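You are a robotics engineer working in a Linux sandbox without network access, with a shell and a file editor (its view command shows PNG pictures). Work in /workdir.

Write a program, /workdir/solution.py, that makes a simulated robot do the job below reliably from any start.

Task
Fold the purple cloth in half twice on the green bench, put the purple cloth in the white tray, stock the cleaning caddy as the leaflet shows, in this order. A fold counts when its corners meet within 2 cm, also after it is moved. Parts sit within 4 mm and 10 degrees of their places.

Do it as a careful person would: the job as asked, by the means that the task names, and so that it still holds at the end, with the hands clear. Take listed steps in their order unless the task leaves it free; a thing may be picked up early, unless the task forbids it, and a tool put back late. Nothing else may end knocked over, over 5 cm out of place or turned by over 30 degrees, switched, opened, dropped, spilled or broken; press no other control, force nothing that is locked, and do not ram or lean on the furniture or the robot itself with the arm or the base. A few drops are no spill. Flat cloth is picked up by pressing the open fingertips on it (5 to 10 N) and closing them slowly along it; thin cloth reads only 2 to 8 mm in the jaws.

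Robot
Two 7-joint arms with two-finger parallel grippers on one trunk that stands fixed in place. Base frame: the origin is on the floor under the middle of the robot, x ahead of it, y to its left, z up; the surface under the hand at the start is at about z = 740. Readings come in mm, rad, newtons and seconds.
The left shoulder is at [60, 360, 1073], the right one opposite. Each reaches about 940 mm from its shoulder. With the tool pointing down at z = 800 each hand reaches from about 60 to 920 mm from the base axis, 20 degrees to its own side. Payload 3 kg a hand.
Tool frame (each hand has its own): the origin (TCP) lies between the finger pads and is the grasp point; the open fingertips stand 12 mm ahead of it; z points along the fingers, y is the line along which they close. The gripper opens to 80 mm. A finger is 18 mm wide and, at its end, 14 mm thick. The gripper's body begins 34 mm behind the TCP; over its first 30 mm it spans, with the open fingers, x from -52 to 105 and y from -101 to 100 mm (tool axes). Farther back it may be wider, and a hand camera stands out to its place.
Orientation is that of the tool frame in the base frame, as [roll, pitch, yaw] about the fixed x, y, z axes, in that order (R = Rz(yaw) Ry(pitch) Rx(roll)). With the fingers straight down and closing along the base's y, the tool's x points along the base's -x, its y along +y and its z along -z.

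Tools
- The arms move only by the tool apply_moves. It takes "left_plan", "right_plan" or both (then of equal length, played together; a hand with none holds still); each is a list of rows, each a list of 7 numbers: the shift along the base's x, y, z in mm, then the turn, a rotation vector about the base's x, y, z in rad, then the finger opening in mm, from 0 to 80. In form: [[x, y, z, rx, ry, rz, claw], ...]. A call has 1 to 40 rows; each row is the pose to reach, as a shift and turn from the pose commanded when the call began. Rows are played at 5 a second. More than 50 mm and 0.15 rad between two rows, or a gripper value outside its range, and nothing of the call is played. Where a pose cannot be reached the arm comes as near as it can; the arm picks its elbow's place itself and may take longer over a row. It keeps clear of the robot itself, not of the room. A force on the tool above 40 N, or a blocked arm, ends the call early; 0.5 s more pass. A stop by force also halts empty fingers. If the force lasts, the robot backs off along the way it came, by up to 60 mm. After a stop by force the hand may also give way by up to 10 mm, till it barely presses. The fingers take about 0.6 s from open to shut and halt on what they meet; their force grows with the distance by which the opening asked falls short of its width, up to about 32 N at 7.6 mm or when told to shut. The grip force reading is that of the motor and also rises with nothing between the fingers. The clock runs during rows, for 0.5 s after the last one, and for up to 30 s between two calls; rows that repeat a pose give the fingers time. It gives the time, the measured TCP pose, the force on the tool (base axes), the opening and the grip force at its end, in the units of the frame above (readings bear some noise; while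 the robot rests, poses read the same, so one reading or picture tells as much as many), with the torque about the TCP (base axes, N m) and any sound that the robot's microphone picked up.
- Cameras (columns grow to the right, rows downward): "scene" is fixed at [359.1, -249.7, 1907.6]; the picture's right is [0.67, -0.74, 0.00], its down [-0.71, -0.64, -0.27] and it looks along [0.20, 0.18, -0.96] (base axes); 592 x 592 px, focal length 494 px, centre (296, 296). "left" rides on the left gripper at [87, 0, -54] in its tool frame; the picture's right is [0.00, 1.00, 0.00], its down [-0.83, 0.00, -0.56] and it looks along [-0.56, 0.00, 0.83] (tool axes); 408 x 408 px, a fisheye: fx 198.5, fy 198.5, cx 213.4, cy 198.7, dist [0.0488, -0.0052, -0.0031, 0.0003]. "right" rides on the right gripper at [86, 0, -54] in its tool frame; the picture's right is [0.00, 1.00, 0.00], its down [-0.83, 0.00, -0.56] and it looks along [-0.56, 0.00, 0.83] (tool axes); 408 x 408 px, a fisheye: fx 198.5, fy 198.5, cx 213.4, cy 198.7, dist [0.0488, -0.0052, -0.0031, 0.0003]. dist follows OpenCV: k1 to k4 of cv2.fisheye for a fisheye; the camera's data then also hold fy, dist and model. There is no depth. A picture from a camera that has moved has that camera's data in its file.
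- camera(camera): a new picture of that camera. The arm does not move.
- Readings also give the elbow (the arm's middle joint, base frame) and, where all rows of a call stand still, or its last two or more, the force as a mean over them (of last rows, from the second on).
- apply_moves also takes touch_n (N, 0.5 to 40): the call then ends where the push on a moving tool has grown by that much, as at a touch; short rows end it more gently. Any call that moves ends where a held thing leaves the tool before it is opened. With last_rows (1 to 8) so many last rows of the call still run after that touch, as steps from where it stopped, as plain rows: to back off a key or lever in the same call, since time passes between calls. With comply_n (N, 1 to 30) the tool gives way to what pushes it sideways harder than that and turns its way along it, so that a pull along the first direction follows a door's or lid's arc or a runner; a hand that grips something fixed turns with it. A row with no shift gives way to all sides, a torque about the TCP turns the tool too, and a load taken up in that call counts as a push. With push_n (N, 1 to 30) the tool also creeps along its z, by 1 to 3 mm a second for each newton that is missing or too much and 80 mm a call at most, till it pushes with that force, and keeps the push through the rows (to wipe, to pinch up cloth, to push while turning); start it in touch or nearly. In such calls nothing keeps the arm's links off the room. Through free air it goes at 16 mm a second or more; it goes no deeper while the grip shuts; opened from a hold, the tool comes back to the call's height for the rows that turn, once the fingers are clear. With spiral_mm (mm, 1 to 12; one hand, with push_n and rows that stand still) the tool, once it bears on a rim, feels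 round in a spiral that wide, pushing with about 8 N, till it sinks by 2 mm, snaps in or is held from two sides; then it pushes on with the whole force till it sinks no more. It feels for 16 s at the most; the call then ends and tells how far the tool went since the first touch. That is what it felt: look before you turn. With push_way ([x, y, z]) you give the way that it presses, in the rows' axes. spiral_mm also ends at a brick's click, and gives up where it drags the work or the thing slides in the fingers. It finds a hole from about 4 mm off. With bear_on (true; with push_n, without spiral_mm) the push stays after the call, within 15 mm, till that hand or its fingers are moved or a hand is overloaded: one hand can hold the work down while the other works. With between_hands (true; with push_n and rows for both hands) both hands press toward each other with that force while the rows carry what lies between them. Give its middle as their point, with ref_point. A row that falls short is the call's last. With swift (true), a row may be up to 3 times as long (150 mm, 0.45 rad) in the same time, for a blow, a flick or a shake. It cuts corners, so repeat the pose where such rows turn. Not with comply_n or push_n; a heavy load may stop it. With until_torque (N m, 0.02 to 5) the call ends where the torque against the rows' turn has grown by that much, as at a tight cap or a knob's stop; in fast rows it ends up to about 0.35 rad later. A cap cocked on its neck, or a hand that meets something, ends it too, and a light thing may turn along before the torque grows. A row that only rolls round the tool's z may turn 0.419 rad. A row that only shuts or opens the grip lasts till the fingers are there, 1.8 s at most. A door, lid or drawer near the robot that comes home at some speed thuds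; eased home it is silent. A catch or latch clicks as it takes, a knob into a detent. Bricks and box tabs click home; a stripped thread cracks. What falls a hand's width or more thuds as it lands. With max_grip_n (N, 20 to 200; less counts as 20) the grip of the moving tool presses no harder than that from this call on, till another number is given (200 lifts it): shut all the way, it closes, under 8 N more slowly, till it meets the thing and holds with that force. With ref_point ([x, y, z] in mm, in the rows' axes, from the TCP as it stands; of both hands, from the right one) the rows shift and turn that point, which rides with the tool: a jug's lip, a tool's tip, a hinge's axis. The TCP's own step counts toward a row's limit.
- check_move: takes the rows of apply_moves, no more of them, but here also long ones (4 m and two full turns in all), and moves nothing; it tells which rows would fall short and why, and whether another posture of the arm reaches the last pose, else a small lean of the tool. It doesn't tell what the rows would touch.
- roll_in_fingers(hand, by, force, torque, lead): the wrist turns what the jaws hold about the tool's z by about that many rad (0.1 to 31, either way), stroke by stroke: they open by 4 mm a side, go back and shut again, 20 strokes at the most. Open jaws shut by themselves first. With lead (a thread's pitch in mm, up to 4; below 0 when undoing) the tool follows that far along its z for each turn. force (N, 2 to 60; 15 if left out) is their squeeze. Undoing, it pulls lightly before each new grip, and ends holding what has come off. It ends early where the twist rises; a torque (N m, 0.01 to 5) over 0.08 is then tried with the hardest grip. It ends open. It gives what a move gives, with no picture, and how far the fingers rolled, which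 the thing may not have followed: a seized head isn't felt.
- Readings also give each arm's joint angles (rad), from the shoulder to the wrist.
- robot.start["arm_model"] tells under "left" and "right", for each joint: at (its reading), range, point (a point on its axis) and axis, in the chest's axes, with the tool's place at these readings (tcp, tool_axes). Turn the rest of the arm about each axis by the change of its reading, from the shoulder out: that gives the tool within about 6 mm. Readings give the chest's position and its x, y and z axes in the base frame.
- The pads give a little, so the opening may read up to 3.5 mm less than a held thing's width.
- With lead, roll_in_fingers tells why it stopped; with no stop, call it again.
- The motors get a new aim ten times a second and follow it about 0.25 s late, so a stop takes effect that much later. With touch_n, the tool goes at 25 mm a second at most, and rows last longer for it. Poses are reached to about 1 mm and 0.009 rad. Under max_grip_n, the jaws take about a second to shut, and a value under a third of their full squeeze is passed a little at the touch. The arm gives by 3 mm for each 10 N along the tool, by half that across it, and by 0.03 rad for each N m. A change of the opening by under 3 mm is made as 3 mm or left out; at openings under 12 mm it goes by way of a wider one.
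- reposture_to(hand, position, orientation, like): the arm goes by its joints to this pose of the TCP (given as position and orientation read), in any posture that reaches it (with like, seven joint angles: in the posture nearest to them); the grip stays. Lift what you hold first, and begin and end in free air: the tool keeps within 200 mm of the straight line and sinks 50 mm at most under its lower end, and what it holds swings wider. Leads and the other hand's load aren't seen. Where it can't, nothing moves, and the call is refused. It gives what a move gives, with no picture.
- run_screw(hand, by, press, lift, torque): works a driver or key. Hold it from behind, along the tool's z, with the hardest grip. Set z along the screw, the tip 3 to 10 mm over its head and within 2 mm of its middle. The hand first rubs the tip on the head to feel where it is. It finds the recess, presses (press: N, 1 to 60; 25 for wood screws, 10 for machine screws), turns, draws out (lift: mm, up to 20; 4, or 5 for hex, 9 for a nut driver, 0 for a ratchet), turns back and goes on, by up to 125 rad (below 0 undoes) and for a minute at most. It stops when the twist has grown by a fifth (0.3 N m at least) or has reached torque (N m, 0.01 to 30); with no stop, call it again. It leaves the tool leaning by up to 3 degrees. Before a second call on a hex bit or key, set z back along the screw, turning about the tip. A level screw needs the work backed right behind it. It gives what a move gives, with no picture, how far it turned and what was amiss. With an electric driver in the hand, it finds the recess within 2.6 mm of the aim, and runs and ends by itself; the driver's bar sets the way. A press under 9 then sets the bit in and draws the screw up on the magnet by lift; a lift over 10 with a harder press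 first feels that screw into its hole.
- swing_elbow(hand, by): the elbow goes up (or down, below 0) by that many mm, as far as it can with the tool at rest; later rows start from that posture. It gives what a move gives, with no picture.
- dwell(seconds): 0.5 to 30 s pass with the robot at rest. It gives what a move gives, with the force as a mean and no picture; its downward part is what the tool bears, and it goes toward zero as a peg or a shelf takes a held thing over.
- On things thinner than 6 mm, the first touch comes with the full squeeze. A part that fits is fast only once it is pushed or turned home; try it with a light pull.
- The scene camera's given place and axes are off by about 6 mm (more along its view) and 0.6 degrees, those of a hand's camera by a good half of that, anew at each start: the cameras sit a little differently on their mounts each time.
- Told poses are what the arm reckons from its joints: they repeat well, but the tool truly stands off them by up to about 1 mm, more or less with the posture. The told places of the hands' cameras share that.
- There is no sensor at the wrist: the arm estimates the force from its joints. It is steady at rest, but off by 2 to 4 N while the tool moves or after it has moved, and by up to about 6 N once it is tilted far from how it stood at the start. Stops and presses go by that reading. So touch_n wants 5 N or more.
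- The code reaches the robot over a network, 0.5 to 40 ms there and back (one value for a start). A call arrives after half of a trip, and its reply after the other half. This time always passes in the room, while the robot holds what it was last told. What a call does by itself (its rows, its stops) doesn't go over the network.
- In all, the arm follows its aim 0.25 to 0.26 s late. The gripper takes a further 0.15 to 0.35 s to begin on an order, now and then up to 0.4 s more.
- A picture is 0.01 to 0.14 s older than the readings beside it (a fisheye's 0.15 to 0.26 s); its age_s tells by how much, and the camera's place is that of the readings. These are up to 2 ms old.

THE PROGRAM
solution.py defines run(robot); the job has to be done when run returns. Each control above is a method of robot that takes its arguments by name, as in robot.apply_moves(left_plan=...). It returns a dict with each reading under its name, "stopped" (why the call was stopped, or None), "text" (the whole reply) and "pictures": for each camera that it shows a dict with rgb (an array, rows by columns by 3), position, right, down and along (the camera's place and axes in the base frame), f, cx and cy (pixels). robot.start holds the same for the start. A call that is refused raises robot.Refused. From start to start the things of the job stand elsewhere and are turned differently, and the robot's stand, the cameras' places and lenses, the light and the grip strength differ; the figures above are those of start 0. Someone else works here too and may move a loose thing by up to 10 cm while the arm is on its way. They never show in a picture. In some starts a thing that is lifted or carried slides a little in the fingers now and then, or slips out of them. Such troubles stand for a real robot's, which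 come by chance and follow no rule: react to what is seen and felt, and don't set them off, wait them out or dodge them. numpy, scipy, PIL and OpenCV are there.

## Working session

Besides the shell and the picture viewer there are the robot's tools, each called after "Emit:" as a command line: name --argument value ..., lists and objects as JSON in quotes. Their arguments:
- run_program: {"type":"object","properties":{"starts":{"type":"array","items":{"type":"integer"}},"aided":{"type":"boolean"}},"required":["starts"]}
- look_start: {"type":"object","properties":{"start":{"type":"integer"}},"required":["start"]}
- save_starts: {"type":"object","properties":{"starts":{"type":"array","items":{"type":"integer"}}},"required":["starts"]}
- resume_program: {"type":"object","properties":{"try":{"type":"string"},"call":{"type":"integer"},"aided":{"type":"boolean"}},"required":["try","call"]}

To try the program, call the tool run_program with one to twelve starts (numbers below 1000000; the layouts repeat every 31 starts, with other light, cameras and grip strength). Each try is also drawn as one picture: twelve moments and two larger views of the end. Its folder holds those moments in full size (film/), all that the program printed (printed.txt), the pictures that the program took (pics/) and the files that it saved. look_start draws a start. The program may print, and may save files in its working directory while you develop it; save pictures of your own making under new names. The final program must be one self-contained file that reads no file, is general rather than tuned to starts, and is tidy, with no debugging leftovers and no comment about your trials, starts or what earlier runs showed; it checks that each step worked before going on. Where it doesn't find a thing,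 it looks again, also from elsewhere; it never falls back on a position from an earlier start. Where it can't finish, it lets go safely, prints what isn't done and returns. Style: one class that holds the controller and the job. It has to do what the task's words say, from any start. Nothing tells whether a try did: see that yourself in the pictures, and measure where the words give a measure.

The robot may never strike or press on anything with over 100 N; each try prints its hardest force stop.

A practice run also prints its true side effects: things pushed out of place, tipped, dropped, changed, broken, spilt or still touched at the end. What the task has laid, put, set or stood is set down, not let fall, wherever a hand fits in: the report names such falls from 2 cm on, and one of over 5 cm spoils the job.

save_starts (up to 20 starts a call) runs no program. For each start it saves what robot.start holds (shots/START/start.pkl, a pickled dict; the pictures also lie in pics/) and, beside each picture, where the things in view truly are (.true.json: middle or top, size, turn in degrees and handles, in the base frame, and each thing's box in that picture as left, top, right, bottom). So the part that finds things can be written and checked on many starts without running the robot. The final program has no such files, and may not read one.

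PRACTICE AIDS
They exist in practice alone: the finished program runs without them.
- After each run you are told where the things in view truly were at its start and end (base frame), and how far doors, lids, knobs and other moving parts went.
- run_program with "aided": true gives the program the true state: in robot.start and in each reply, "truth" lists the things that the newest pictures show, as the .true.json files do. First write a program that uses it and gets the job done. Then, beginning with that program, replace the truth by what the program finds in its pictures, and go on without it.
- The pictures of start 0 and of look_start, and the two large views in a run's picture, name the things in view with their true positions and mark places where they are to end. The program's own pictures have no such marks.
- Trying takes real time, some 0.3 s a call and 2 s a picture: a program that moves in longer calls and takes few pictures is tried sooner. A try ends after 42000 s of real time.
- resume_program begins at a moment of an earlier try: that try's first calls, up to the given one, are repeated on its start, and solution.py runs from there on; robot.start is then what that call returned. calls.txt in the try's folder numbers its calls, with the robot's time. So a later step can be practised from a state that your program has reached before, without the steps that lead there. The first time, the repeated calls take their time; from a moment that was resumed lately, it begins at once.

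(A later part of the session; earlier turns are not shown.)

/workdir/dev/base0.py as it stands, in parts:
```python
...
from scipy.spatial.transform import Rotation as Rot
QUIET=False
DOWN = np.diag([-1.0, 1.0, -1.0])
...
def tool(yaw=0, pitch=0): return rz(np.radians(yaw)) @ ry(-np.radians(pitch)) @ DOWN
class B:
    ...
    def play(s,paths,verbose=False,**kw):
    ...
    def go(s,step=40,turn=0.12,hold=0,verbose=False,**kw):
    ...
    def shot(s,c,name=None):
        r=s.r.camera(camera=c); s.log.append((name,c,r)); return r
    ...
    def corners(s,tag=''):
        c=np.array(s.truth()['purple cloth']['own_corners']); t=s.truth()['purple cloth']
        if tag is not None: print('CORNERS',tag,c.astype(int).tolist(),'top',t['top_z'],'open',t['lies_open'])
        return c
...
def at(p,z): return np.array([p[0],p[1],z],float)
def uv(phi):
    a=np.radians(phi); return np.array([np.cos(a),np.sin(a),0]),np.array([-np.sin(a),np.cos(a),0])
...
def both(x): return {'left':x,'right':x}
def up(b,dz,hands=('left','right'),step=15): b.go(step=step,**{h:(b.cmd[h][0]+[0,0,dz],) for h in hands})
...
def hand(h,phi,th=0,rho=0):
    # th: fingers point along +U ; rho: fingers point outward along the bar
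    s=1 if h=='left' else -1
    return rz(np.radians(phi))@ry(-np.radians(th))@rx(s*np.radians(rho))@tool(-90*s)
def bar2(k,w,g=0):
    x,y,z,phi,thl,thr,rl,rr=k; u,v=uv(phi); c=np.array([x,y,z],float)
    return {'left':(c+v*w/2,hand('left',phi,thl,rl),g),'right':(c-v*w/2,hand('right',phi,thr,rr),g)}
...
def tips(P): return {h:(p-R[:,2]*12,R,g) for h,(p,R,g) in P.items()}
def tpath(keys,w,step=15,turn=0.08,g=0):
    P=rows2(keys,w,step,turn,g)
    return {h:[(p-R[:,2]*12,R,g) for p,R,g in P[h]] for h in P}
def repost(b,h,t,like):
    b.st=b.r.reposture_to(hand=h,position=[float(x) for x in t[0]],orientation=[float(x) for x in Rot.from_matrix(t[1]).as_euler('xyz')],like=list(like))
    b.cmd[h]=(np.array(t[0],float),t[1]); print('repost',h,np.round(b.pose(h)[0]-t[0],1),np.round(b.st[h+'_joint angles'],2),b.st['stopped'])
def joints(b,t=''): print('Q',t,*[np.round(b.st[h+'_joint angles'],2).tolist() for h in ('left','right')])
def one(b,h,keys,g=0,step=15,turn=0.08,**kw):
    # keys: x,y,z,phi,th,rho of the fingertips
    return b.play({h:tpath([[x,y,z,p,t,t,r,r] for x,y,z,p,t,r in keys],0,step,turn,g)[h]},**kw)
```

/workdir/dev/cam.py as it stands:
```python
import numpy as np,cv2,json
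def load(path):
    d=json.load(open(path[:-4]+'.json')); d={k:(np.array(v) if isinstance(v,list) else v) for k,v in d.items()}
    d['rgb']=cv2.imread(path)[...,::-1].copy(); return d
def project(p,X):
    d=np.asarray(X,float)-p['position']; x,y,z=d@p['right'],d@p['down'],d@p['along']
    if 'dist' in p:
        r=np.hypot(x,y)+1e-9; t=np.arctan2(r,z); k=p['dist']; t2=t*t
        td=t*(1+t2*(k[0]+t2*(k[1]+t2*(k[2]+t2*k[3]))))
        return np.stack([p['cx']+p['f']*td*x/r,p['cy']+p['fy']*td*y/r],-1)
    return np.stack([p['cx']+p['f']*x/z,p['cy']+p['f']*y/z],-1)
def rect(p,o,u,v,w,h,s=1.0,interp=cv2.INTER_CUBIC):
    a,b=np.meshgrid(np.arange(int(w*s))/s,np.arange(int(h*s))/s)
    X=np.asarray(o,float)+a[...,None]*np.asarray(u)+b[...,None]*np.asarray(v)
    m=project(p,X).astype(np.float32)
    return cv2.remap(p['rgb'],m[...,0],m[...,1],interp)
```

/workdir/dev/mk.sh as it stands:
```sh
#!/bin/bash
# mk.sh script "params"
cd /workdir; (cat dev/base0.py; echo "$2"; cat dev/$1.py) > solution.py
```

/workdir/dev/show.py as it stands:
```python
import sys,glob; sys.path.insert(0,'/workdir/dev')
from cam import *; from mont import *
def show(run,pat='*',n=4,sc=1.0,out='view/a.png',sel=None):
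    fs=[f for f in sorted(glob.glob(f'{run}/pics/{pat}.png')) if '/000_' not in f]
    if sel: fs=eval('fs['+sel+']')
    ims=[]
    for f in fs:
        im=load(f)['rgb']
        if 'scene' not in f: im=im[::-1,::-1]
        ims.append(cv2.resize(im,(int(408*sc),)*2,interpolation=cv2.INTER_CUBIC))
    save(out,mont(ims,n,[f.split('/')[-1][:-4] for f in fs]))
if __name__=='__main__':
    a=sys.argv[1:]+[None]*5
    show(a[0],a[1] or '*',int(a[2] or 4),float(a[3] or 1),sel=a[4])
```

View /workdir/start0/pics/000_scene.png

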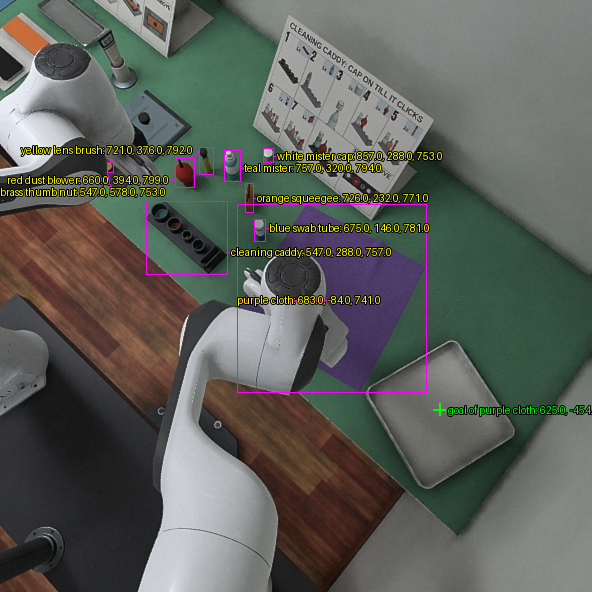

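View /workdir/runs/027_start0/film.png

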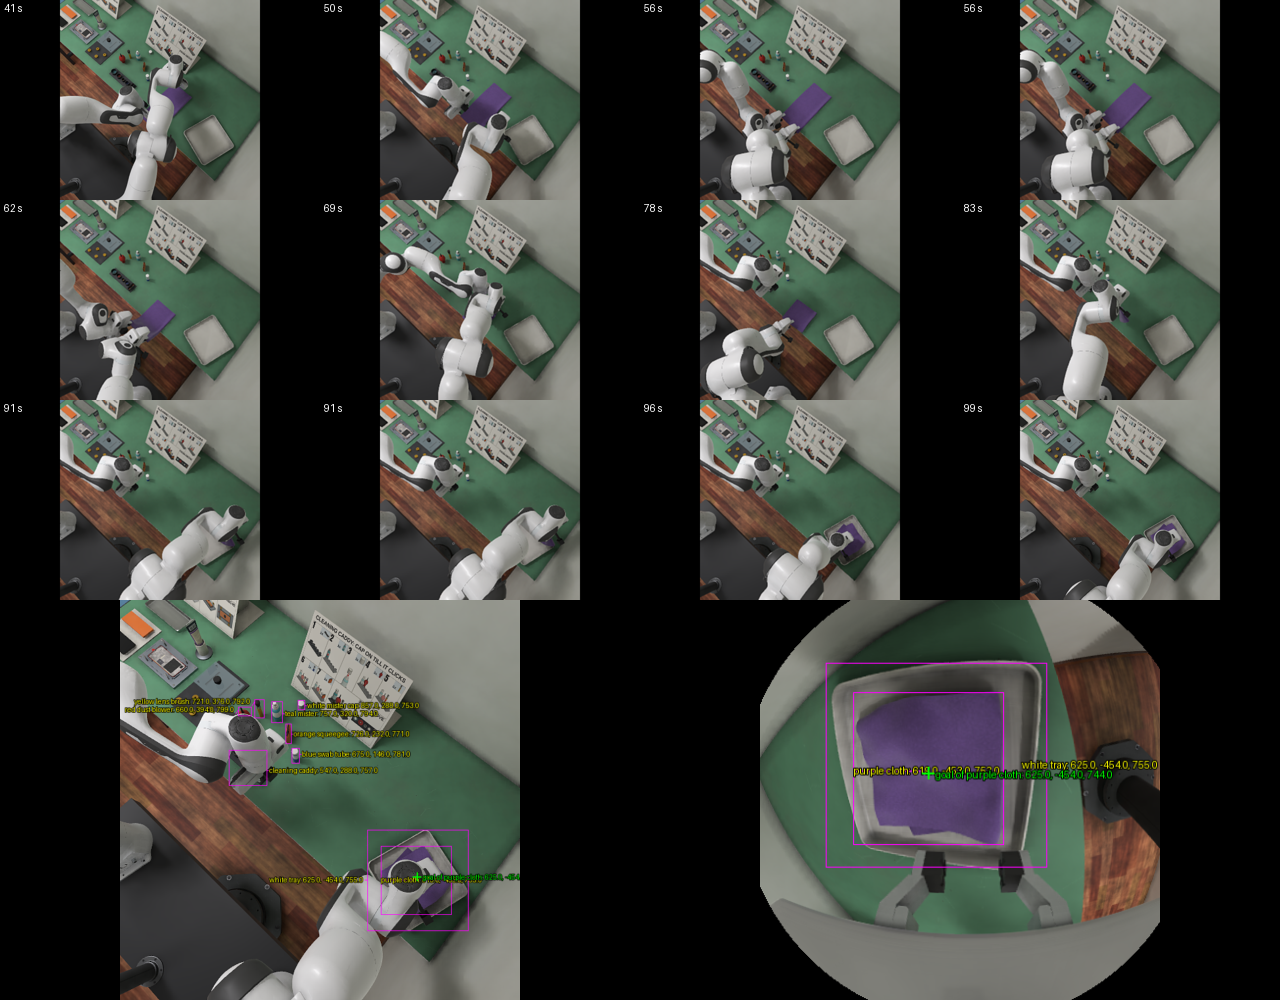

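```bash
cd /workdir; cat runs/027_start0/printed.txt | cut -c1-220; cat runs/026_start0/printed.txt | grep CORN; ls runs/027_start0/pics runs/027_start0; cat shots/0/pics/000_scene.true.json | head -c 5000
```

```text
CORNERS  [[609, -14, 747], [610, -13, 743], [608, -6, 741], [608, -11, 749]] top 768.0 open 0.26
CORNERS  [[607, -13, 747], [608, -12, 743], [606, -5, 741], [605, -10, 749]] top 768.0 open 0.25
3.5 32.3
CORNERS  [[507, -18, 813], [499, -22, 813], [495, -13, 818], [520, -21, 815]] top 993.0 open 0.07
CORNERS  [[703, -402, 747], [697, -404, 747], [700, -396, 752], [721, -414, 749]] top 928.0 open 0.09
CORNERS  [[724, -403, 748], [710, -413, 745], [691, -370, 745], [730, -407, 762]] top 777.0 open 0.25
CORNERS  [[724, -403, 747], [710, -413, 745], [692, -370, 745], [729, -406, 761]] top 771.0 open 0.25
CORNERS  [[435, -4, 741], [790, -20, 743], [789, -14, 741], [436, 1, 740]] top 754.0 open 0.51
CORNERS  [[438, -4, 748], [790, -21, 743], [789, -14, 741], [439, 1, 746]] top 756.0 open 0.51
CORNERS  [[348, -3, 906], [609, -16, 743], [609, -10, 741], [348, 2, 904]] top 915.0 open 0.38
CORNERS  [[428, -4, 907], [610, -16, 743], [609, -10, 741], [428, 1, 905]] top 918.0 open 0.28
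CORNERS  [[597, -16, 762], [610, -13, 743], [609, -6, 741], [596, -11, 762]] top 771.0 open 0.26
CORNERS  [[607, -15, 754], [610, -13, 743], [608, -6, 741], [605, -12, 758]] top 778.0 open 0.26
CORNERS  [[609, -14, 747], [610, -13, 743], [608, -6, 741], [608, -11, 749]] top 768.0 open 0.26
runs/027_start0:
calls.txt
film
film.png
pics
printed.txt
solution.py

runs/027_start0/pics:
055_right.json
055_right.png
059_right.json
059_right.png
061_right.json
061_right.png
064_right.json
064_right.png
065_left.json
065_left.png
068_right.json
068_right.png
071_right.json
071_right.png
074_right.json
074_right.png
{"time_s": 0.0, "things": [{"name": "purple cloth", "centre": [683.0, -84.0, 741.0], "corners": [[891.0, -219.0, 741.0], [823.0, 120.0, 741.0], [472.0, 55.0, 741.0], [542.0, -293.0, 741.0]], "top_z": 750.0, "own_corners": [[472.0, 55.0, 741.0], [542.0, -293.0, 741.0], [891.0, -219.0, 741.0], [823.0, 120.0, 741.0]], "lies_open": 1.0, "box": [237, 204, 426, 392]}, {"name": "green bench", "top": [797.0, 283.0, 740.0], "size": [1850.0, 690.0], "yaw": -90.0}, {"name": "tray", "top": [625.0, -454.0, 744.0], "size": [244.0, 244.0], "yaw": -109.0}, {"name": "teal mister", "centre": [757.0, 320.0, 794.0], "size": [33.0, 33.0, 109.0], "yaw": -142.0, "tilt": 0, "foot_top_z": [740.0, 849.0], "box": [224, 150, 240, 181]}, {"name": "red dust blower", "centre": [660.0, 394.0, 799.0], "size": [46.0, 46.0, 118.0], "yaw": 12.0, "tilt": 0, "foot_top_z": [740.0, 858.0], "box": [175, 158, 194, 187]}, {"name": "yellow lens brush", "centre": [721.0, 376.0, 792.0], "size": [19.0, 19.0, 105.0], "yaw": -72.0, "tilt": 0, "foot_top_z": [740.0, 845.0], "box": [199, 147, 213, 174]}, {"name": "blue swab tube", "centre": [675.0, 146.0, 781.0], "size": [23.0, 23.0, 82.0], "yaw": 41.0, "tilt": 0, "foot_top_z":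 [740.0, 822.0], "box": [254, 219, 265, 241]}, {"name": "orange squeegee", "centre": [726.0, 232.0, 771.0], "size": [12.0, 52.0, 62.0], "yaw": -53.0, "tilt": 0, "foot_top_z": [740.0, 802.0], "box": [245, 183, 253, 212]}, {"name": "white mister cap", "centre": [857.0, 288.0, 753.0], "size": [26.0, 26.0, 26.0], "yaw": 81.0, "tilt": 0, "foot_top_z": [740.0, 766.0], "box": [263, 148, 273, 162]}, {"name": "cleaning caddy", "centre": [547.0, 288.0, 757.0], "size": [228.0, 68.0, 34.0], "yaw": -90.0, "tilt": 0, "foot_top_z": [740.0, 774.0], "box": [146, 201, 227, 274]}, {"name": "brass thumb nut", "centre": [599.0, 538.0, 753.0], "size": [26.0, 26.0, 14.0], "yaw": -90.0, "tilt": 0, "foot_top_z": [746.0, 760.0]}, {"name": "brass thumb nut", "centre": [547.0, 578.0, 753.0], "size": [26.0, 26.0, 14.0], "yaw": -90.0, "tilt": 0, "foot_top_z": [746.0, 760.0], "box": [107, 162, 113, 172]}]}
```

```bash
cd /workdir; cat > dev/e22.py <<'E'
def run(robot):
    b=B(robot); XE=452; b.gap=both(30)
    a1,b1,b0,a0=b.corners()
    y=-11-OFF; g=64; r=15
    b.go(left=([520,120,950],tool(-90)),right=([520,y,900],hand('right',0,0,25)))
    one(b,'right',[[520,y,888,0,0,25],[440,y,840,0,30,25],[425,y,800,0,60,r],[425,y,750,0,60,r],[447,y,745,0,60,r]],g)
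    b.go(hold=2,right=(None,None,0)); b.corners(); print(b.st['right_finger_gap'],b.st['right_grip_force'])
    one(b,'right',[[447,y,745,0,60,r],[450,y,800,0,55,r],[480,y,900,0,30,22],[520,y,H,0,20,22]]); b.corners()
    c=np.array([625,-454,744.]); ph=-19; U,V=uv(ph)
    K=[[520,y,H,0,20,22],[*at(c+U*145,H),ph,20,20],[*at(c+U*145,Z0),ph,20,20]]
    one(b,'right',K,step=25); b.corners(); b.shot('right')
    K=[K[-1],[*at(c+U*90,Z0-5),ph,20,20],[*at(c+U*20,860),ph,20,20]]
    one(b,'right',K,step=10); b.corners(); b.shot('right')
    K=[K[-1],[*at(c-U*40,800),ph,20,15],[*at(c-U*70,775),ph,20,10]]
    one(b,'right',K,step=10); b.corners(); b.shot('right')
    K=[K[-1],[*at(c-U*86,757),ph,20,10]]
    one(b,'right',K,step=10); b.corners(); b.shot('right')
    b.go(hold=2,right=(b.cmd['right'][0]+[0,0,3],None,20)); up(b,120,('right',)); b.corners(); b.shot('right')
E
sed -i 's/^QUIET=False/QUIET=True/' dev/base0.py; bash dev/mk.sh e22 "OFF=88;H=990;Z0=922"
```

```text
(no output)
```

Emit:
resume_program --try "026_start0" --call 41 --aided true

```text
start 0: the program ran to its end; ended at 100 s after 15 calls; force stops 0; side effects: none; picture: runs/028_start0/film.png
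truly, at the start (base frame, mm): purple cloth middle [683.0, -84.0, 741.0], its own corners [[472.0, 55.0, 741.0], [542.0, -293.0, 741.0], [891.0, -219.0, 741.0], [823.0, 120.0, 741.0]], 100% lying open; green bench top [797.0, 283.0, 740.0], turned -90.0 degrees; tray top [625.0, -454.0, 744.0], turned -109.0 degrees; teal mister middle [757.0, 320.0, 794.0], turned -142.0 degrees; red dust blower middle [660.0, 394.0, 799.0], turned 12.0 degrees; yellow lens brush middle [721.0, 376.0, 792.0], turned -72.0 degrees; blue swab tube middle [675.0, 146.0, 781.0], turned 41.0 degrees; orange squeegee middle [726.0, 232.0, 771.0], turned -53.0 degrees; white mister cap middle [857.0, 288.0, 753.0], turned 81.0 degrees; cleaning caddy middle [547.0, 288.0, 757.0], turned -90.0 degrees; brass thumb nut middle [599.0, 538.0, 753.0], turned -90.0 degrees; brass thumb nut middle [547.0, 578.0, 753.0], turned -90.0 degrees
truly, at the end (base frame, mm): purple cloth middle [621.0, -445.0, 749.0], its own corners [[720.0, -377.0, 750.0], [719.0, -384.0, 747.0], [713.0, -367.0, 745.0], [720.0, -378.0, 752.0]], 26% lying open; green bench top [797.0, 283.0, 740.0], turned -90.0 degrees; tray top [625.0, -454.0, 744.0], turned -109.0 degrees; teal mister middle [757.0, 320.0, 794.0], turned -142.0 degrees; red dust blower middle [660.0, 394.0, 799.0], turned 12.0 degrees; yellow lens brush middle [721.0, 376.0, 792.0], turned -72.0 degrees; blue swab tube middle [675.0, 146.0, 781.0], turned 41.0 degrees; orange squeegee middle [726.0, 232.0, 771.0], turned -53.0 degrees; white mister cap middle [857.0, 288.0, 753.0], turned 81.0 degrees; white tray middle [625.0, -454.0, 755.0], turned -109.0 degrees; cleaning caddy middle [547.0, 288.0, 757.0], turned -90.0 degrees
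CORNERS  [[609, -14, 747], [610, -13, 743], [608, -6, 741], [608, -11, 749]] top 768.0 open 0.26
CORNERS  [[608, -14, 747], [610, -13, 743], [608, -6, 741], [607, -11, 749]] top 768.0 open 0.26
3.5 31.8
CORNERS  [[525, -40, 815], [521, -44, 813], [512, -33, 816], [533, -43, 818]] top 999.0 open 0.07
CORNERS  [[778, -442, 748], [775, -444, 747], [771, -423, 753], [788, -446, 751]] top 932.0 open 0.08
CORNERS  [[794, -434, 762], [791, -438, 758], [789, -421, 761], [794, -437, 765]] top 870.0 open 0.2
CORNERS  [[731, -381, 750], [729, -388, 747], [724, -371, 745], [730, -382, 753]] top 788.0 open 0.25
CORNERS  [[720, -377, 750], [719, -384, 747], [714, -367, 745], [720, -378, 753]] top 773.0 open 0.25
CORNERS  [[720, -377, 750], [719, -384, 747], [713, -367, 745], [720, -378, 752]] top 772.0 open 0.26
```

```bash
cd /workdir; python dev/show.py runs/028_start0 '*' 3 1
```

```text
(no output)
```

View /workdir/view/a.png

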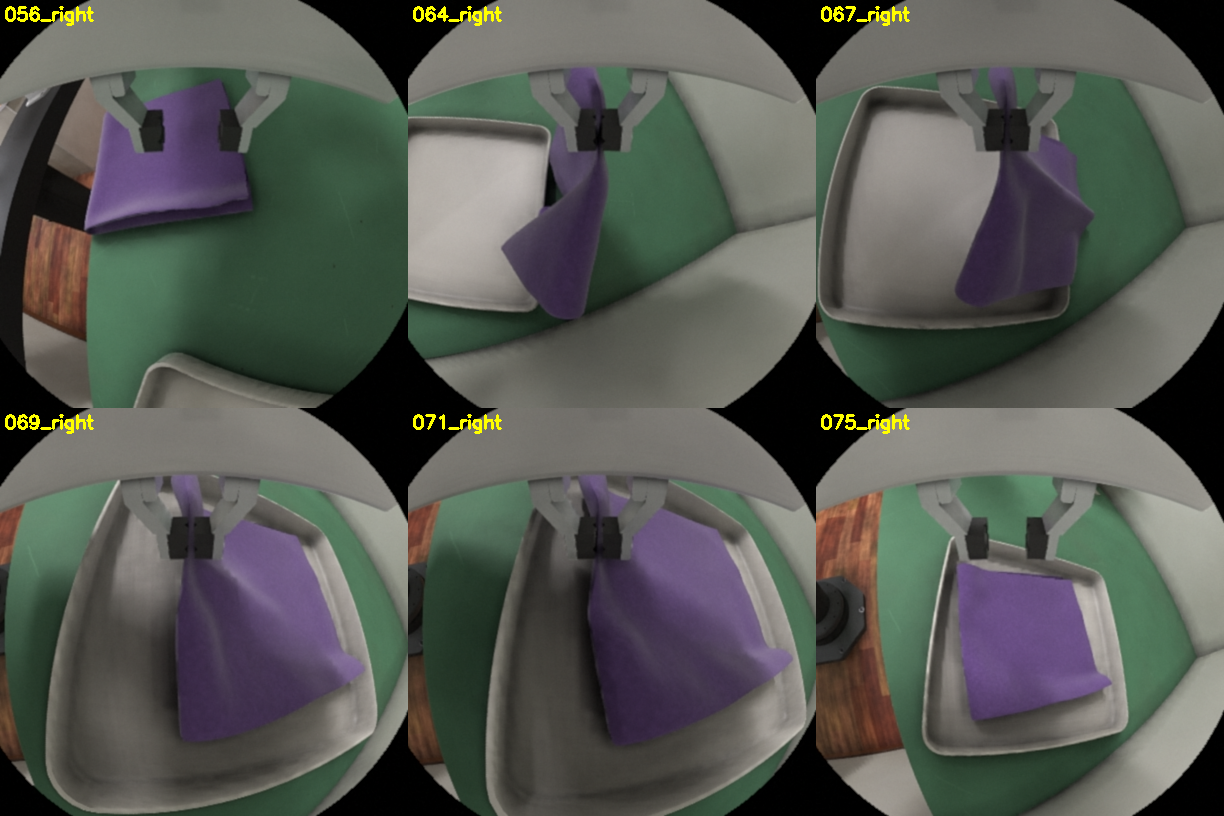

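```bash
cd /workdir; cat > dev/e23.py <<'E'
def run(robot):
    b=B(robot); XE=452; b.gap=both(30)
    a1,b1,b0,a0=b.corners()
    ye=(a0[1]+a1[1])/2; w=176-2*SIDE; yc=ye-88; g=56; rl,rr=-13,15
    b.go(left=(b.cmd['left'][0]+[0,30,60],),right=(b.cmd['right'][0]+[0,-30,80],))
    b.play(tpath([[610,-20,890,90,-20,-5,0,0],[540,-60,900,45,0,0,0,0],[500,yc,900,0,0,0,0,0]],300,30,0.12,g))
    T=tips(bar2([470,yc,900,0,0,0,rl-5,rr+5],w,g))
    repost(b,'left',T['left'],[-0.6,0.95,1.4,2.2,-1.15,0.9,-0.2]); repost(b,'right',T['right'],[0.6,0.1,0,2.5,-0.4,0.8,-0.7])
    K=[[470,yc,900,0,0,0,rl-5,rr+5],[440,yc,830,0,30,30,rl-5,rr+5],[430,yc,790,0,TH,TH,rl,rr],[430,yc,745,0,TH,TH,rl,rr],[XE-CL,yc,742,0,TH,TH,rl,rr]]
    b.play(tpath(K,w,20,0.1,g)); joints(b)
    b.go(hold=2,**tips(bar2(K[-1],w,0))); b.corners()
    K=[K[-1],[XE-10,yc,800,0,55,55,rl,rr],[440,yc,900,0,35,35,rl-3,rr+3],[435,yc,1050,0,5,5,rl,rr],[435,yc,1105,0,0,0,rl,rr]]
    b.play(tpath(K,w,20)); b.corners('hang'); joints(b)
    K=[K[-1],[435,yc,1045,0,0,0,rl,rr]]; b.play(tpath(K,w,15)); b.corners('down')
    K=[K[-1],[520,yc,1000,0,0,0,rl,rr],[600,yc,930,0,-5,-5,rl,rr],[XD-30,yc,900,0,-10,-10,rl,rr]]; b.play(tpath(K,w,12)); b.corners('drape')
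    K=[K[-1],[XD,yc,900,0,-10,-10,rl,rr]]; b.play(tpath(K,w,10)); b.corners('drag'); b.shot('left'); b.shot('right')
    K=[K[-1],[610,yc,900,0,0,0,rl,rr]]; b.play(tpath(K,w,12)); a1,b1,b0,a0=b.corners('back'); b.shot('left'); b.shot('right'); joints(b)
    e=(b0+b1)/2-[0,88,0]; U=np.array([-1.,0,0]); ph=0
    K=[K[-1],[*at(e-U*110,850),ph,5,5,rl,rr],[*at(e-U*55,792),ph,15,15,rl,rr],[*at(e-U*(DEP+6),760),ph,18,18,rl,rr],[*at(e-U*DEP,754),ph,18,18,rl,rr]]
    b.play(tpath(K,w,10)); b.corners('laid'); b.shot('left'); b.shot('right'); joints(b)
    b.go(hold=2,left=(b.cmd['left'][0]+[0,0,5],None,30),right=(b.cmd['right'][0]+[0,0,5],None,30)); b.corners('open')
    up(b,60); b.corners('end'); b.shot('left'); b.shot('right')
E
bash dev/mk.sh e23 "SIDE=22;TH=60;CL=7;DEP=15;XD=680"
```

```text
(no output)
```

Emit:
resume_program --try "023_start0" --call 24 --aided true

```text
start 0: the program ran to its end; ended at 79 s after 22 calls; force stops 0; side effects: none; picture: runs/029_start0/film.png
truly, at the start (base frame, mm): purple cloth middle [683.0, -84.0, 741.0], its own corners [[472.0, 55.0, 741.0], [542.0, -293.0, 741.0], [891.0, -219.0, 741.0], [823.0, 120.0, 741.0]], 100% lying open; green bench top [797.0, 283.0, 740.0], turned -90.0 degrees; tray top [625.0, -454.0, 744.0], turned -109.0 degrees; teal mister middle [757.0, 320.0, 794.0], turned -142.0 degrees; red dust blower middle [660.0, 394.0, 799.0], turned 12.0 degrees; yellow lens brush middle [721.0, 376.0, 792.0], turned -72.0 degrees; blue swab tube middle [675.0, 146.0, 781.0], turned 41.0 degrees; orange squeegee middle [726.0, 232.0, 771.0], turned -53.0 degrees; white mister cap middle [857.0, 288.0, 753.0], turned 81.0 degrees; cleaning caddy middle [547.0, 288.0, 757.0], turned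 -90.0 degrees; brass thumb nut middle [599.0, 538.0, 753.0], turned -90.0 degrees; brass thumb nut middle [547.0, 578.0, 753.0], turned -90.0 degrees
truly, at the end (base frame, mm): purple cloth middle [526.0, -114.0, 744.0], its own corners [[457.0, -30.0, 746.0], [472.0, -25.0, 741.0], [432.0, -21.0, 735.0], [454.0, -27.0, 743.0]], 27% lying open; green bench top [797.0, 283.0, 740.0], turned -90.0 degrees; tray top [625.0, -454.0, 744.0], turned -109.0 degrees; teal mister middle [757.0, 320.0, 794.0], turned -142.0 degrees; red dust blower middle [660.0, 394.0, 799.0], turned 12.0 degrees; yellow lens brush middle [721.0, 376.0, 792.0], turned -72.0 degrees; blue swab tube middle [675.0, 146.0, 781.0], turned 41.0 degrees; orange squeegee middle [726.0, 232.0, 771.0], turned -53.0 degrees; white mister cap middle [857.0, 288.0, 753.0], turned 81.0 degrees; white tray middle [625.0, -454.0, 755.0], turned -109.0 degrees; cleaning caddy middle [547.0, 288.0, 757.0], turned -90.0 degrees
CORNERS  [[435, -4, 741], [790, -20, 743], [789, -14, 741], [436, 1, 740]] top 754.0 open 0.51
repost left [0.  0.7 0.5] [-0.67  0.97  1.37  2.24 -1.11  0.76 -0.2 ] None
repost right [-0.3 -0.1 -0.1] [ 0.66  0.09 -0.1   2.39 -0.38  0.88 -0.74] None
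Q  [-0.05, 0.94, 0.84, 2.39, -2.62, 1.31, 1.06] [0.89, 0.54, -0.09, 2.53, -2.0, 0.99, 1.37]
CORNERS  [[437, -4, 748], [790, -20, 743], [789, -14, 741], [438, 1, 746]] top 757.0 open 0.51
CORNERS hang [[435, -4, 1113], [429, -25, 757], [428, -20, 758], [434, 0, 1112]] top 1122.0 open 0.05
Q  [-0.86, 0.82, 1.88, 2.13, -0.73, 1.18, -0.26] [0.93, -0.32, -0.3, 2.26, -0.3, 1.36, -0.83]
CORNERS down [[435, -5, 1053], [451, -29, 741], [448, -25, 698], [434, 0, 1052]] top 1063.0 open 0.09
CORNERS drape [[651, -4, 907], [462, -28, 741], [446, -39, 668], [650, 0, 908]] top 917.0 open 0.32
      ['left hand out of reach, approached as far as the arm can: row 3 (row 3: the arm would meet the other arm; shor']
CORNERS drag [[673, -4, 908], [482, -24, 741], [433, -32, 740], [672, 0, 908]] top 917.0 open 0.34
CORNERS back [[611, -5, 907], [482, -24, 741], [433, -32, 740], [610, 0, 907]] top 918.0 open 0.28
Q  [-0.51, 1.4, 1.5, 1.74, -1.33, 1.25, -0.37] [0.84, 0.41, -0.45, 1.98, -0.08, 0.89, -1.1]
CORNERS laid [[470, -31, 761], [473, -25, 741], [432, -22, 735], [470, -26, 760]] top 771.0 open 0.27
Q  [-0.48, 1.39, 1.2, 2.15, -2.01, 0.98, 0.22] [1.27, 0.56, -0.75, 2.57, -0.46, 0.04, -0.44]
CORNERS open [[459, -32, 761], [472, -25, 741], [432, -21, 735], [457, -29, 759]] top 777.0 open 0.27
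CORNERS end [[457, -30, 746], [472, -25, 741], [432, -21, 735], [454, -27, 743]] top 759.0 open 0.27
```

```bash
cd /workdir; python dev/show.py runs/029_start0 '*' 4 0.8 '-8:'; tail -5 runs/029_start0/calls.txt | cut -c1-200
```

```text
42 76.7 s camera
43 77.8 s apply_moves
44 79.1 s apply_moves
45 79.1 s camera
46 79.1 s camera
```

View /workdir/view/a.png

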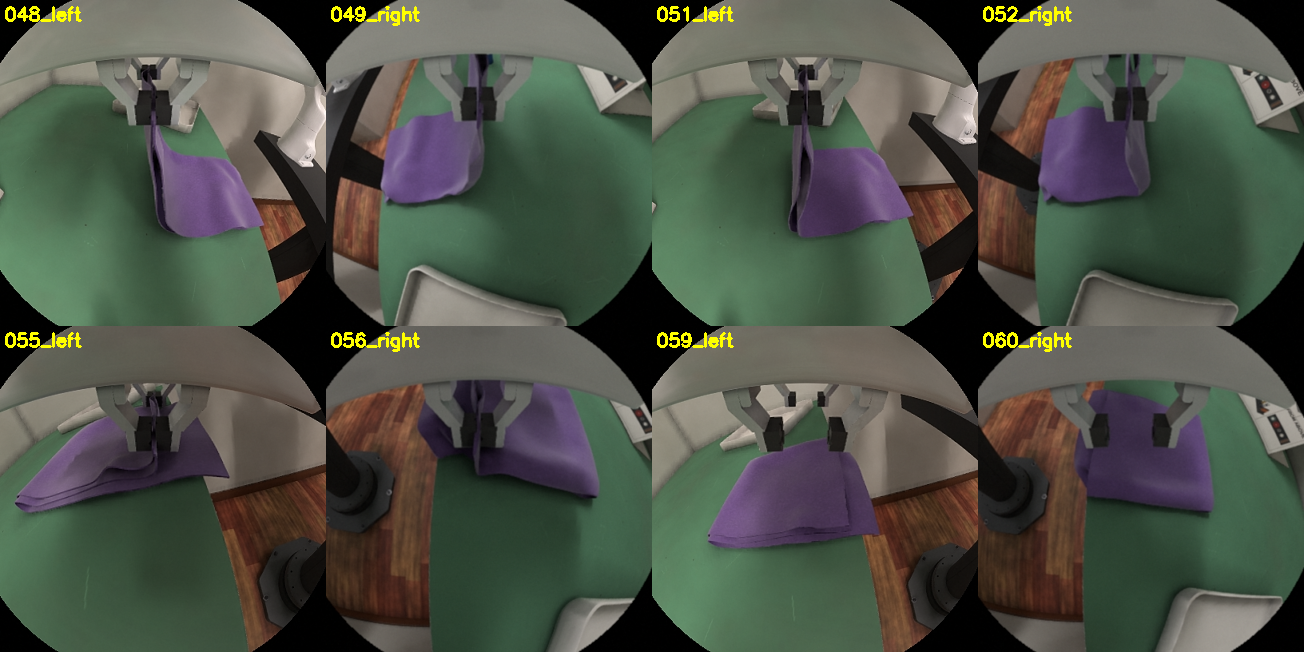

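```bash
cd /workdir; python - <<'E'
s=open('dev/e23.py').read()
a=s.index("    K=[K[-1],[XE-10,yc,800"); e=s.index("    e=(b0+b1)/2")
s=s[:a]+'''    K=[K[-1],[XE-10,yc,800,0,55,55,rl,rr],[430,yc,900,0,35,35,rl-3,rr+3],[XH,yc,1050,0,5,5,rl,rr],[XH,yc,1115,0,0,0,rl,rr]]
    b.play(tpath(K,w,20)); b.corners('hang'); b.st=robot.dwell(seconds=1); b.corners('hang'); b.shot('left'); b.shot('right'); joints(b)
    K=[K[-1],[XH,yc,1040,0,0,0,rl,rr]]; b.play(tpath(K,w,15)); b.corners('down')
    K=[K[-1],[460,yc,1040,0,0,0,rl,rr],[520,yc,1015,0,0,0,rl,rr],[XD-30,yc,ZD,0,-5,-5,rl,rr]]; b.play(tpath(K,w,12)); b.corners('drape')
    K=[K[-1],[XD,yc,ZD,0,-5,-5,rl,rr]]; b.play(tpath(K,w,10)); b.corners('drag'); b.shot('left'); b.shot('right')
    K=[K[-1],[XD,yc,900,0,0,0,rl,rr],[600,yc,880,0,0,0,rl,rr]]; b.play(tpath(K,w,12)); a1,b1,b0,a0=b.corners('back'); b.shot('left'); b.shot('right'); joints(b)
'''+s[e:]
open('dev/e24.py','w').write(s)
E
bash dev/mk.sh e24 "SIDE=22;TH=60;CL=7;DEP=15;XD=635;ZD=960;XH=395"
```

```text
(no output)
```

Emit:
resume_program --try "023_start0" --call 24 --aided true

```text
start 0: the program ran to its end; ended at 80 s after 25 calls; force stops 0; side effects: none; picture: runs/030_start0/film.png
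truly, at the start (base frame, mm): purple cloth middle [683.0, -84.0, 741.0], its own corners [[472.0, 55.0, 741.0], [542.0, -293.0, 741.0], [891.0, -219.0, 741.0], [823.0, 120.0, 741.0]], 100% lying open; green bench top [797.0, 283.0, 740.0], turned -90.0 degrees; tray top [625.0, -454.0, 744.0], turned -109.0 degrees; teal mister middle [757.0, 320.0, 794.0], turned -142.0 degrees; red dust blower middle [660.0, 394.0, 799.0], turned 12.0 degrees; yellow lens brush middle [721.0, 376.0, 792.0], turned -72.0 degrees; blue swab tube middle [675.0, 146.0, 781.0], turned 41.0 degrees; orange squeegee middle [726.0, 232.0, 771.0], turned -53.0 degrees; white mister cap middle [857.0, 288.0, 753.0], turned 81.0 degrees; cleaning caddy middle [547.0, 288.0, 757.0], turned -90.0 degrees; brass thumb nut middle [599.0, 538.0, 753.0], turned -90.0 degrees; brass thumb nut middle [547.0, 578.0, 753.0], turned -90.0 degrees
truly, at the end (base frame, mm): purple cloth middle [496.0, -102.0, 739.0], its own corners [[432.0, -18.0, 744.0], [433.0, -13.0, 698.0], [429.0, -7.0, 701.0], [431.0, -15.0, 740.0]], 24% lying open; green bench top [797.0, 283.0, 740.0], turned -90.0 degrees; tray top [625.0, -454.0, 744.0], turned -109.0 degrees; teal mister middle [757.0, 320.0, 794.0], turned -142.0 degrees; red dust blower middle [660.0, 394.0, 799.0], turned 12.0 degrees; yellow lens brush middle [721.0, 376.0, 792.0], turned -72.0 degrees; blue swab tube middle [675.0, 146.0, 781.0], turned 41.0 degrees; orange squeegee middle [726.0, 232.0, 771.0], turned -53.0 degrees; white mister cap middle [857.0, 288.0, 753.0], turned 81.0 degrees; cleaning caddy middle [547.0, 288.0, 757.0], turned -90.0 degrees; white tray middle [625.0, -454.0, 755.0], turned -109.0 degrees
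CORNERS  [[435, -4, 741], [790, -20, 743], [789, -14, 741], [436, 1, 740]] top 754.0 open 0.51
repost left [0.3 0.3 0.4] [-0.66  0.97  1.37  2.24 -1.11  0.76 -0.2 ] None
repost right [ 0.   0.5 -0.4] [ 0.66  0.09 -0.1   2.39 -0.37  0.88 -0.74] None
Q  [-0.05, 0.95, 0.85, 2.39, -2.62, 1.31, 1.05] [0.9, 0.55, -0.1, 2.53, -2.0, 0.99, 1.37]
CORNERS  [[437, -4, 748], [790, -20, 743], [789, -14, 741], [438, 1, 746]] top 757.0 open 0.51
CORNERS hang [[395, -4, 1124], [397, -24, 768], [395, -16, 768], [394, 0, 1123]] top 1133.0 open 0.04
CORNERS hang [[395, -4, 1123], [406, -25, 768], [401, -19, 768], [394, 0, 1123]] top 1132.0 open 0.04
Q  [-0.9, 0.84, 1.98, 2.2, -0.72, 1.2, -0.19] [0.97, -0.43, -0.28, 2.33, -0.31, 1.41, -0.76]
CORNERS down [[395, -4, 1048], [399, -24, 692], [397, -18, 693], [394, 1, 1048]] top 1057.0 open 0.04
CORNERS drape [[606, -4, 968], [441, -23, 675], [437, -17, 676], [605, 0, 967]] top 977.0 open 0.27
CORNERS drag [[636, -4, 968], [435, -19, 701], [430, -13, 703], [635, 1, 968]] top 977.0 open 0.31
CORNERS back [[601, -4, 889], [436, -20, 698], [430, -14, 700], [600, 1, 888]] top 897.0 open 0.28
Q  [-0.44, 1.07, 1.22, 1.81, -1.01, 0.94, -0.44] [0.85, 0.42, -0.45, 2.03, -0.08, 0.84, -1.09]
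CORNERS laid [[445, -20, 762], [432, -13, 700], [427, -7, 703], [445, -15, 761]] top 771.0 open 0.23
Q  [-0.24, 0.93, 0.92, 2.19, -1.84, 0.58, 0.45] [1.36, 0.55, -0.78, 2.62, -0.48, 0.05, -0.38]
CORNERS open [[435, -20, 762], [434, -13, 698], [429, -7, 701], [433, -17, 760]] top 771.0 open 0.24
CORNERS end [[432, -18, 744], [433, -13, 698], [429, -7, 701], [431, -15, 740]] top 761.0 open 0.24
```

```bash
cd /workdir; python dev/show.py runs/030_start0 '*' 4 0.8 '-10:'; tail -3 runs/030_start0/calls.txt | cut -c1-200
```

```text
47 80.3 s apply_moves
48 80.3 s camera
49 80.3 s camera
```

View /workdir/view/a.png

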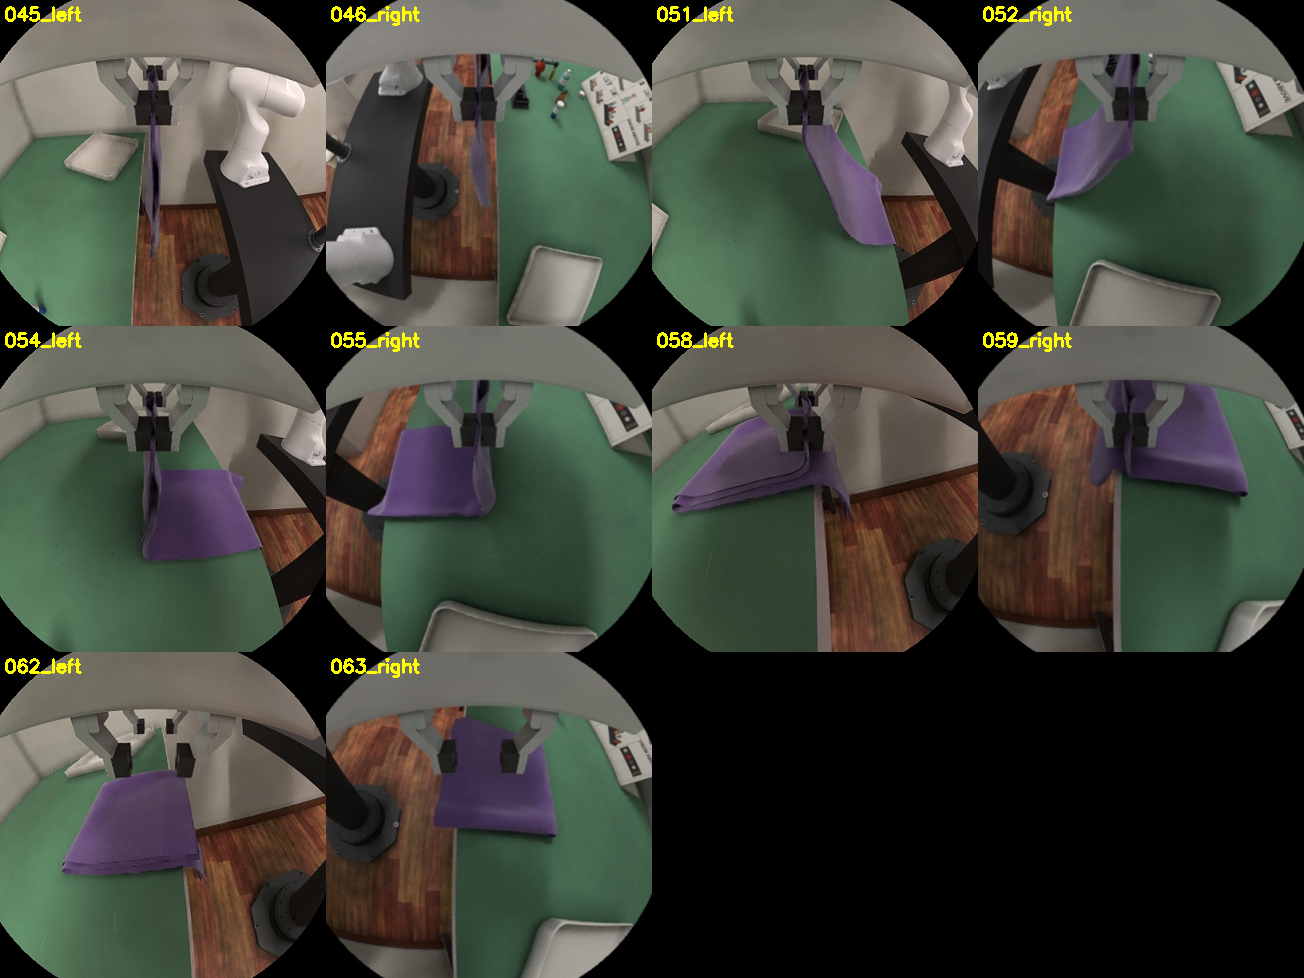

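```bash
cd /workdir; python - <<'E'
s=open('dev/e24.py').read()
a=s.index("    K=[K[-1],[XE-10,yc,800")
s=s[:a]+'''    K=[K[-1],[XE-10,yc,800,0,55,55,rl,rr],[430,yc,900,0,35,35,rl-3,rr+3],[XH,yc,1050,0,5,5,rl,rr],[XH,yc,1115,0,0,0,rl,rr]]
    b.play(tpath(K,w,20)); b.corners('hang')
    rl2,rr2=-18,10
    K=[K[-1],[XH,yc,1040,0,0,0,rl,rr],[460,yc,1040,0,0,0,rl,rr],[520,yc,1010,0,0,0,rl,rr],[600,yc,940,0,0,0,rl2,rr2],[XD,yc,ZD,0,0,0,rl2,rr2]]; b.play(tpath(K,w,12)); b.corners('drape')
    for i in range(3):
        a1,b1,b0,a0=b.corners('look'); b.shot('left'); b.shot('right')
        e=(b0+b1)/2; ov=np.hypot(XE-e[0],741-e[2]); print('ov',ov)
        if ov<OV+3: break
        K=[K[-1],[K[-1][0]+(ov-OV)*0.8,*K[-1][1:]]]; b.play(tpath(K,w,8))
    K=[K[-1],[600,yc,880,0,0,0,rl,rr]]; b.play(tpath(K,w,12)); a1,b1,b0,a0=b.corners('back'); b.shot('left'); b.shot('right'); joints(b)
    e=(b0+b1)/2; ov=np.hypot(XE-e[0],741-e[2]); e=np.array([XE-ov,e[1]-88,0]); U=np.array([-1.,0,0]); ph=0
'''+s[s.index("    K=[K[-1],[*at(e-U*110"):]
open('dev/e25.py','w').write(s)
E
bash dev/mk.sh e25 "SIDE=22;TH=60;CL=7;DEP=15;XD=675;ZD=880;XH=395;OV=22"
```

```text
(no output)
```

Emit:
resume_program --try "023_start0" --call 24 --aided true

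```text
start 0: the program ran to its end; ended at 81 s after 23 calls; force stops 0; side effects: none; picture: runs/031_start0/film.png
truly, at the start (base frame, mm): purple cloth middle [683.0, -84.0, 741.0], its own corners [[472.0, 55.0, 741.0], [542.0, -293.0, 741.0], [891.0, -219.0, 741.0], [823.0, 120.0, 741.0]], 100% lying open; green bench top [797.0, 283.0, 740.0], turned -90.0 degrees; tray top [625.0, -454.0, 744.0], turned -109.0 degrees; teal mister middle [757.0, 320.0, 794.0], turned -142.0 degrees; red dust blower middle [660.0, 394.0, 799.0], turned 12.0 degrees; yellow lens brush middle [721.0, 376.0, 792.0], turned -72.0 degrees; blue swab tube middle [675.0, 146.0, 781.0], turned 41.0 degrees; orange squeegee middle [726.0, 232.0, 771.0], turned -53.0 degrees; white mister cap middle [857.0, 288.0, 753.0], turned 81.0 degrees; cleaning caddy middle [547.0, 288.0, 757.0], turned -90.0 degrees; brass thumb nut middle [599.0, 538.0, 753.0], turned -90.0 degrees; brass thumb nut middle [547.0, 578.0, 753.0], turned -90.0 degrees
truly, at the end (base frame, mm): purple cloth middle [510.0, -107.0, 744.0], its own corners [[433.0, -21.0, 746.0], [431.0, -18.0, 736.0], [432.0, -11.0, 739.0], [431.0, -18.0, 742.0]], 26% lying open; green bench top [797.0, 283.0, 740.0], turned -90.0 degrees; tray top [625.0, -454.0, 744.0], turned -109.0 degrees; teal mister middle [757.0, 320.0, 794.0], turned -142.0 degrees; red dust blower middle [660.0, 394.0, 799.0], turned 12.0 degrees; yellow lens brush middle [721.0, 376.0, 792.0], turned -72.0 degrees; blue swab tube middle [675.0, 146.0, 781.0], turned 41.0 degrees; orange squeegee middle [726.0, 232.0, 771.0], turned -53.0 degrees; white mister cap middle [857.0, 288.0, 753.0], turned 81.0 degrees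; white tray middle [625.0, -454.0, 755.0], turned -109.0 degrees; cleaning caddy middle [547.0, 288.0, 757.0], turned -90.0 degrees
CORNERS  [[435, -4, 741], [790, -20, 743], [789, -14, 741], [436, 1, 740]] top 754.0 open 0.51
repost left [0.1 0.1 0.4] [-0.66  0.98  1.37  2.24 -1.1   0.76 -0.2 ] None
repost right [-0.2  0.2 -0.6] [ 0.66  0.1  -0.1   2.38 -0.37  0.89 -0.74] None
Q  [-0.05, 0.94, 0.85, 2.39, -2.62, 1.32, 1.05] [0.89, 0.55, -0.09, 2.53, -2.0, 1.0, 1.37]
CORNERS  [[438, -4, 748], [790, -20, 743], [789, -14, 741], [439, 0, 746]] top 756.0 open 0.51
CORNERS hang [[395, -4, 1123], [402, -26, 768], [400, -19, 768], [394, 1, 1123]] top 1132.0 open 0.04
CORNERS drape [[675, -4, 886], [438, -22, 683], [432, -14, 686], [674, 1, 886]] top 898.0 open 0.36
CORNERS look [[675, -4, 886], [438, -22, 683], [432, -14, 686], [674, 1, 886]] top 898.0 open 0.36
ov 59.00211860602973
CORNERS look [[704, -4, 886], [433, -24, 738], [433, -17, 741], [703, 1, 886]] top 898.0 open 0.39
ov 19.059118552545918
CORNERS back [[600, -3, 888], [433, -24, 738], [433, -17, 741], [599, 1, 888]] top 897.0 open 0.3
Q  [-0.43, 1.05, 1.2, 1.82, -1.0, 0.93, -0.44] [0.88, 0.43, -0.48, 2.03, -0.06, 0.84, -1.1]
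CORNERS laid [[446, -23, 762], [431, -18, 737], [432, -11, 739], [445, -18, 760]] top 771.0 open 0.27
Q  [-0.22, 0.93, 0.91, 2.18, -1.84, 0.58, 0.46] [1.37, 0.56, -0.79, 2.63, -0.44, 0.03, -0.41]
CORNERS open [[435, -23, 760], [431, -18, 736], [432, -11, 739], [434, -20, 758]] top 773.0 open 0.26
CORNERS end [[433, -21, 746], [431, -18, 736], [432, -11, 739], [431, -18, 742]] top 764.0 open 0.26
```

```bash
cd /workdir; python dev/show.py runs/031_start0 '*' 4 0.8 '-12:'; tail -3 runs/031_start0/calls.txt | cut -c1-200
```

```text
45 81.0 s apply_moves
46 81.0 s camera
47 81.0 s camera
```

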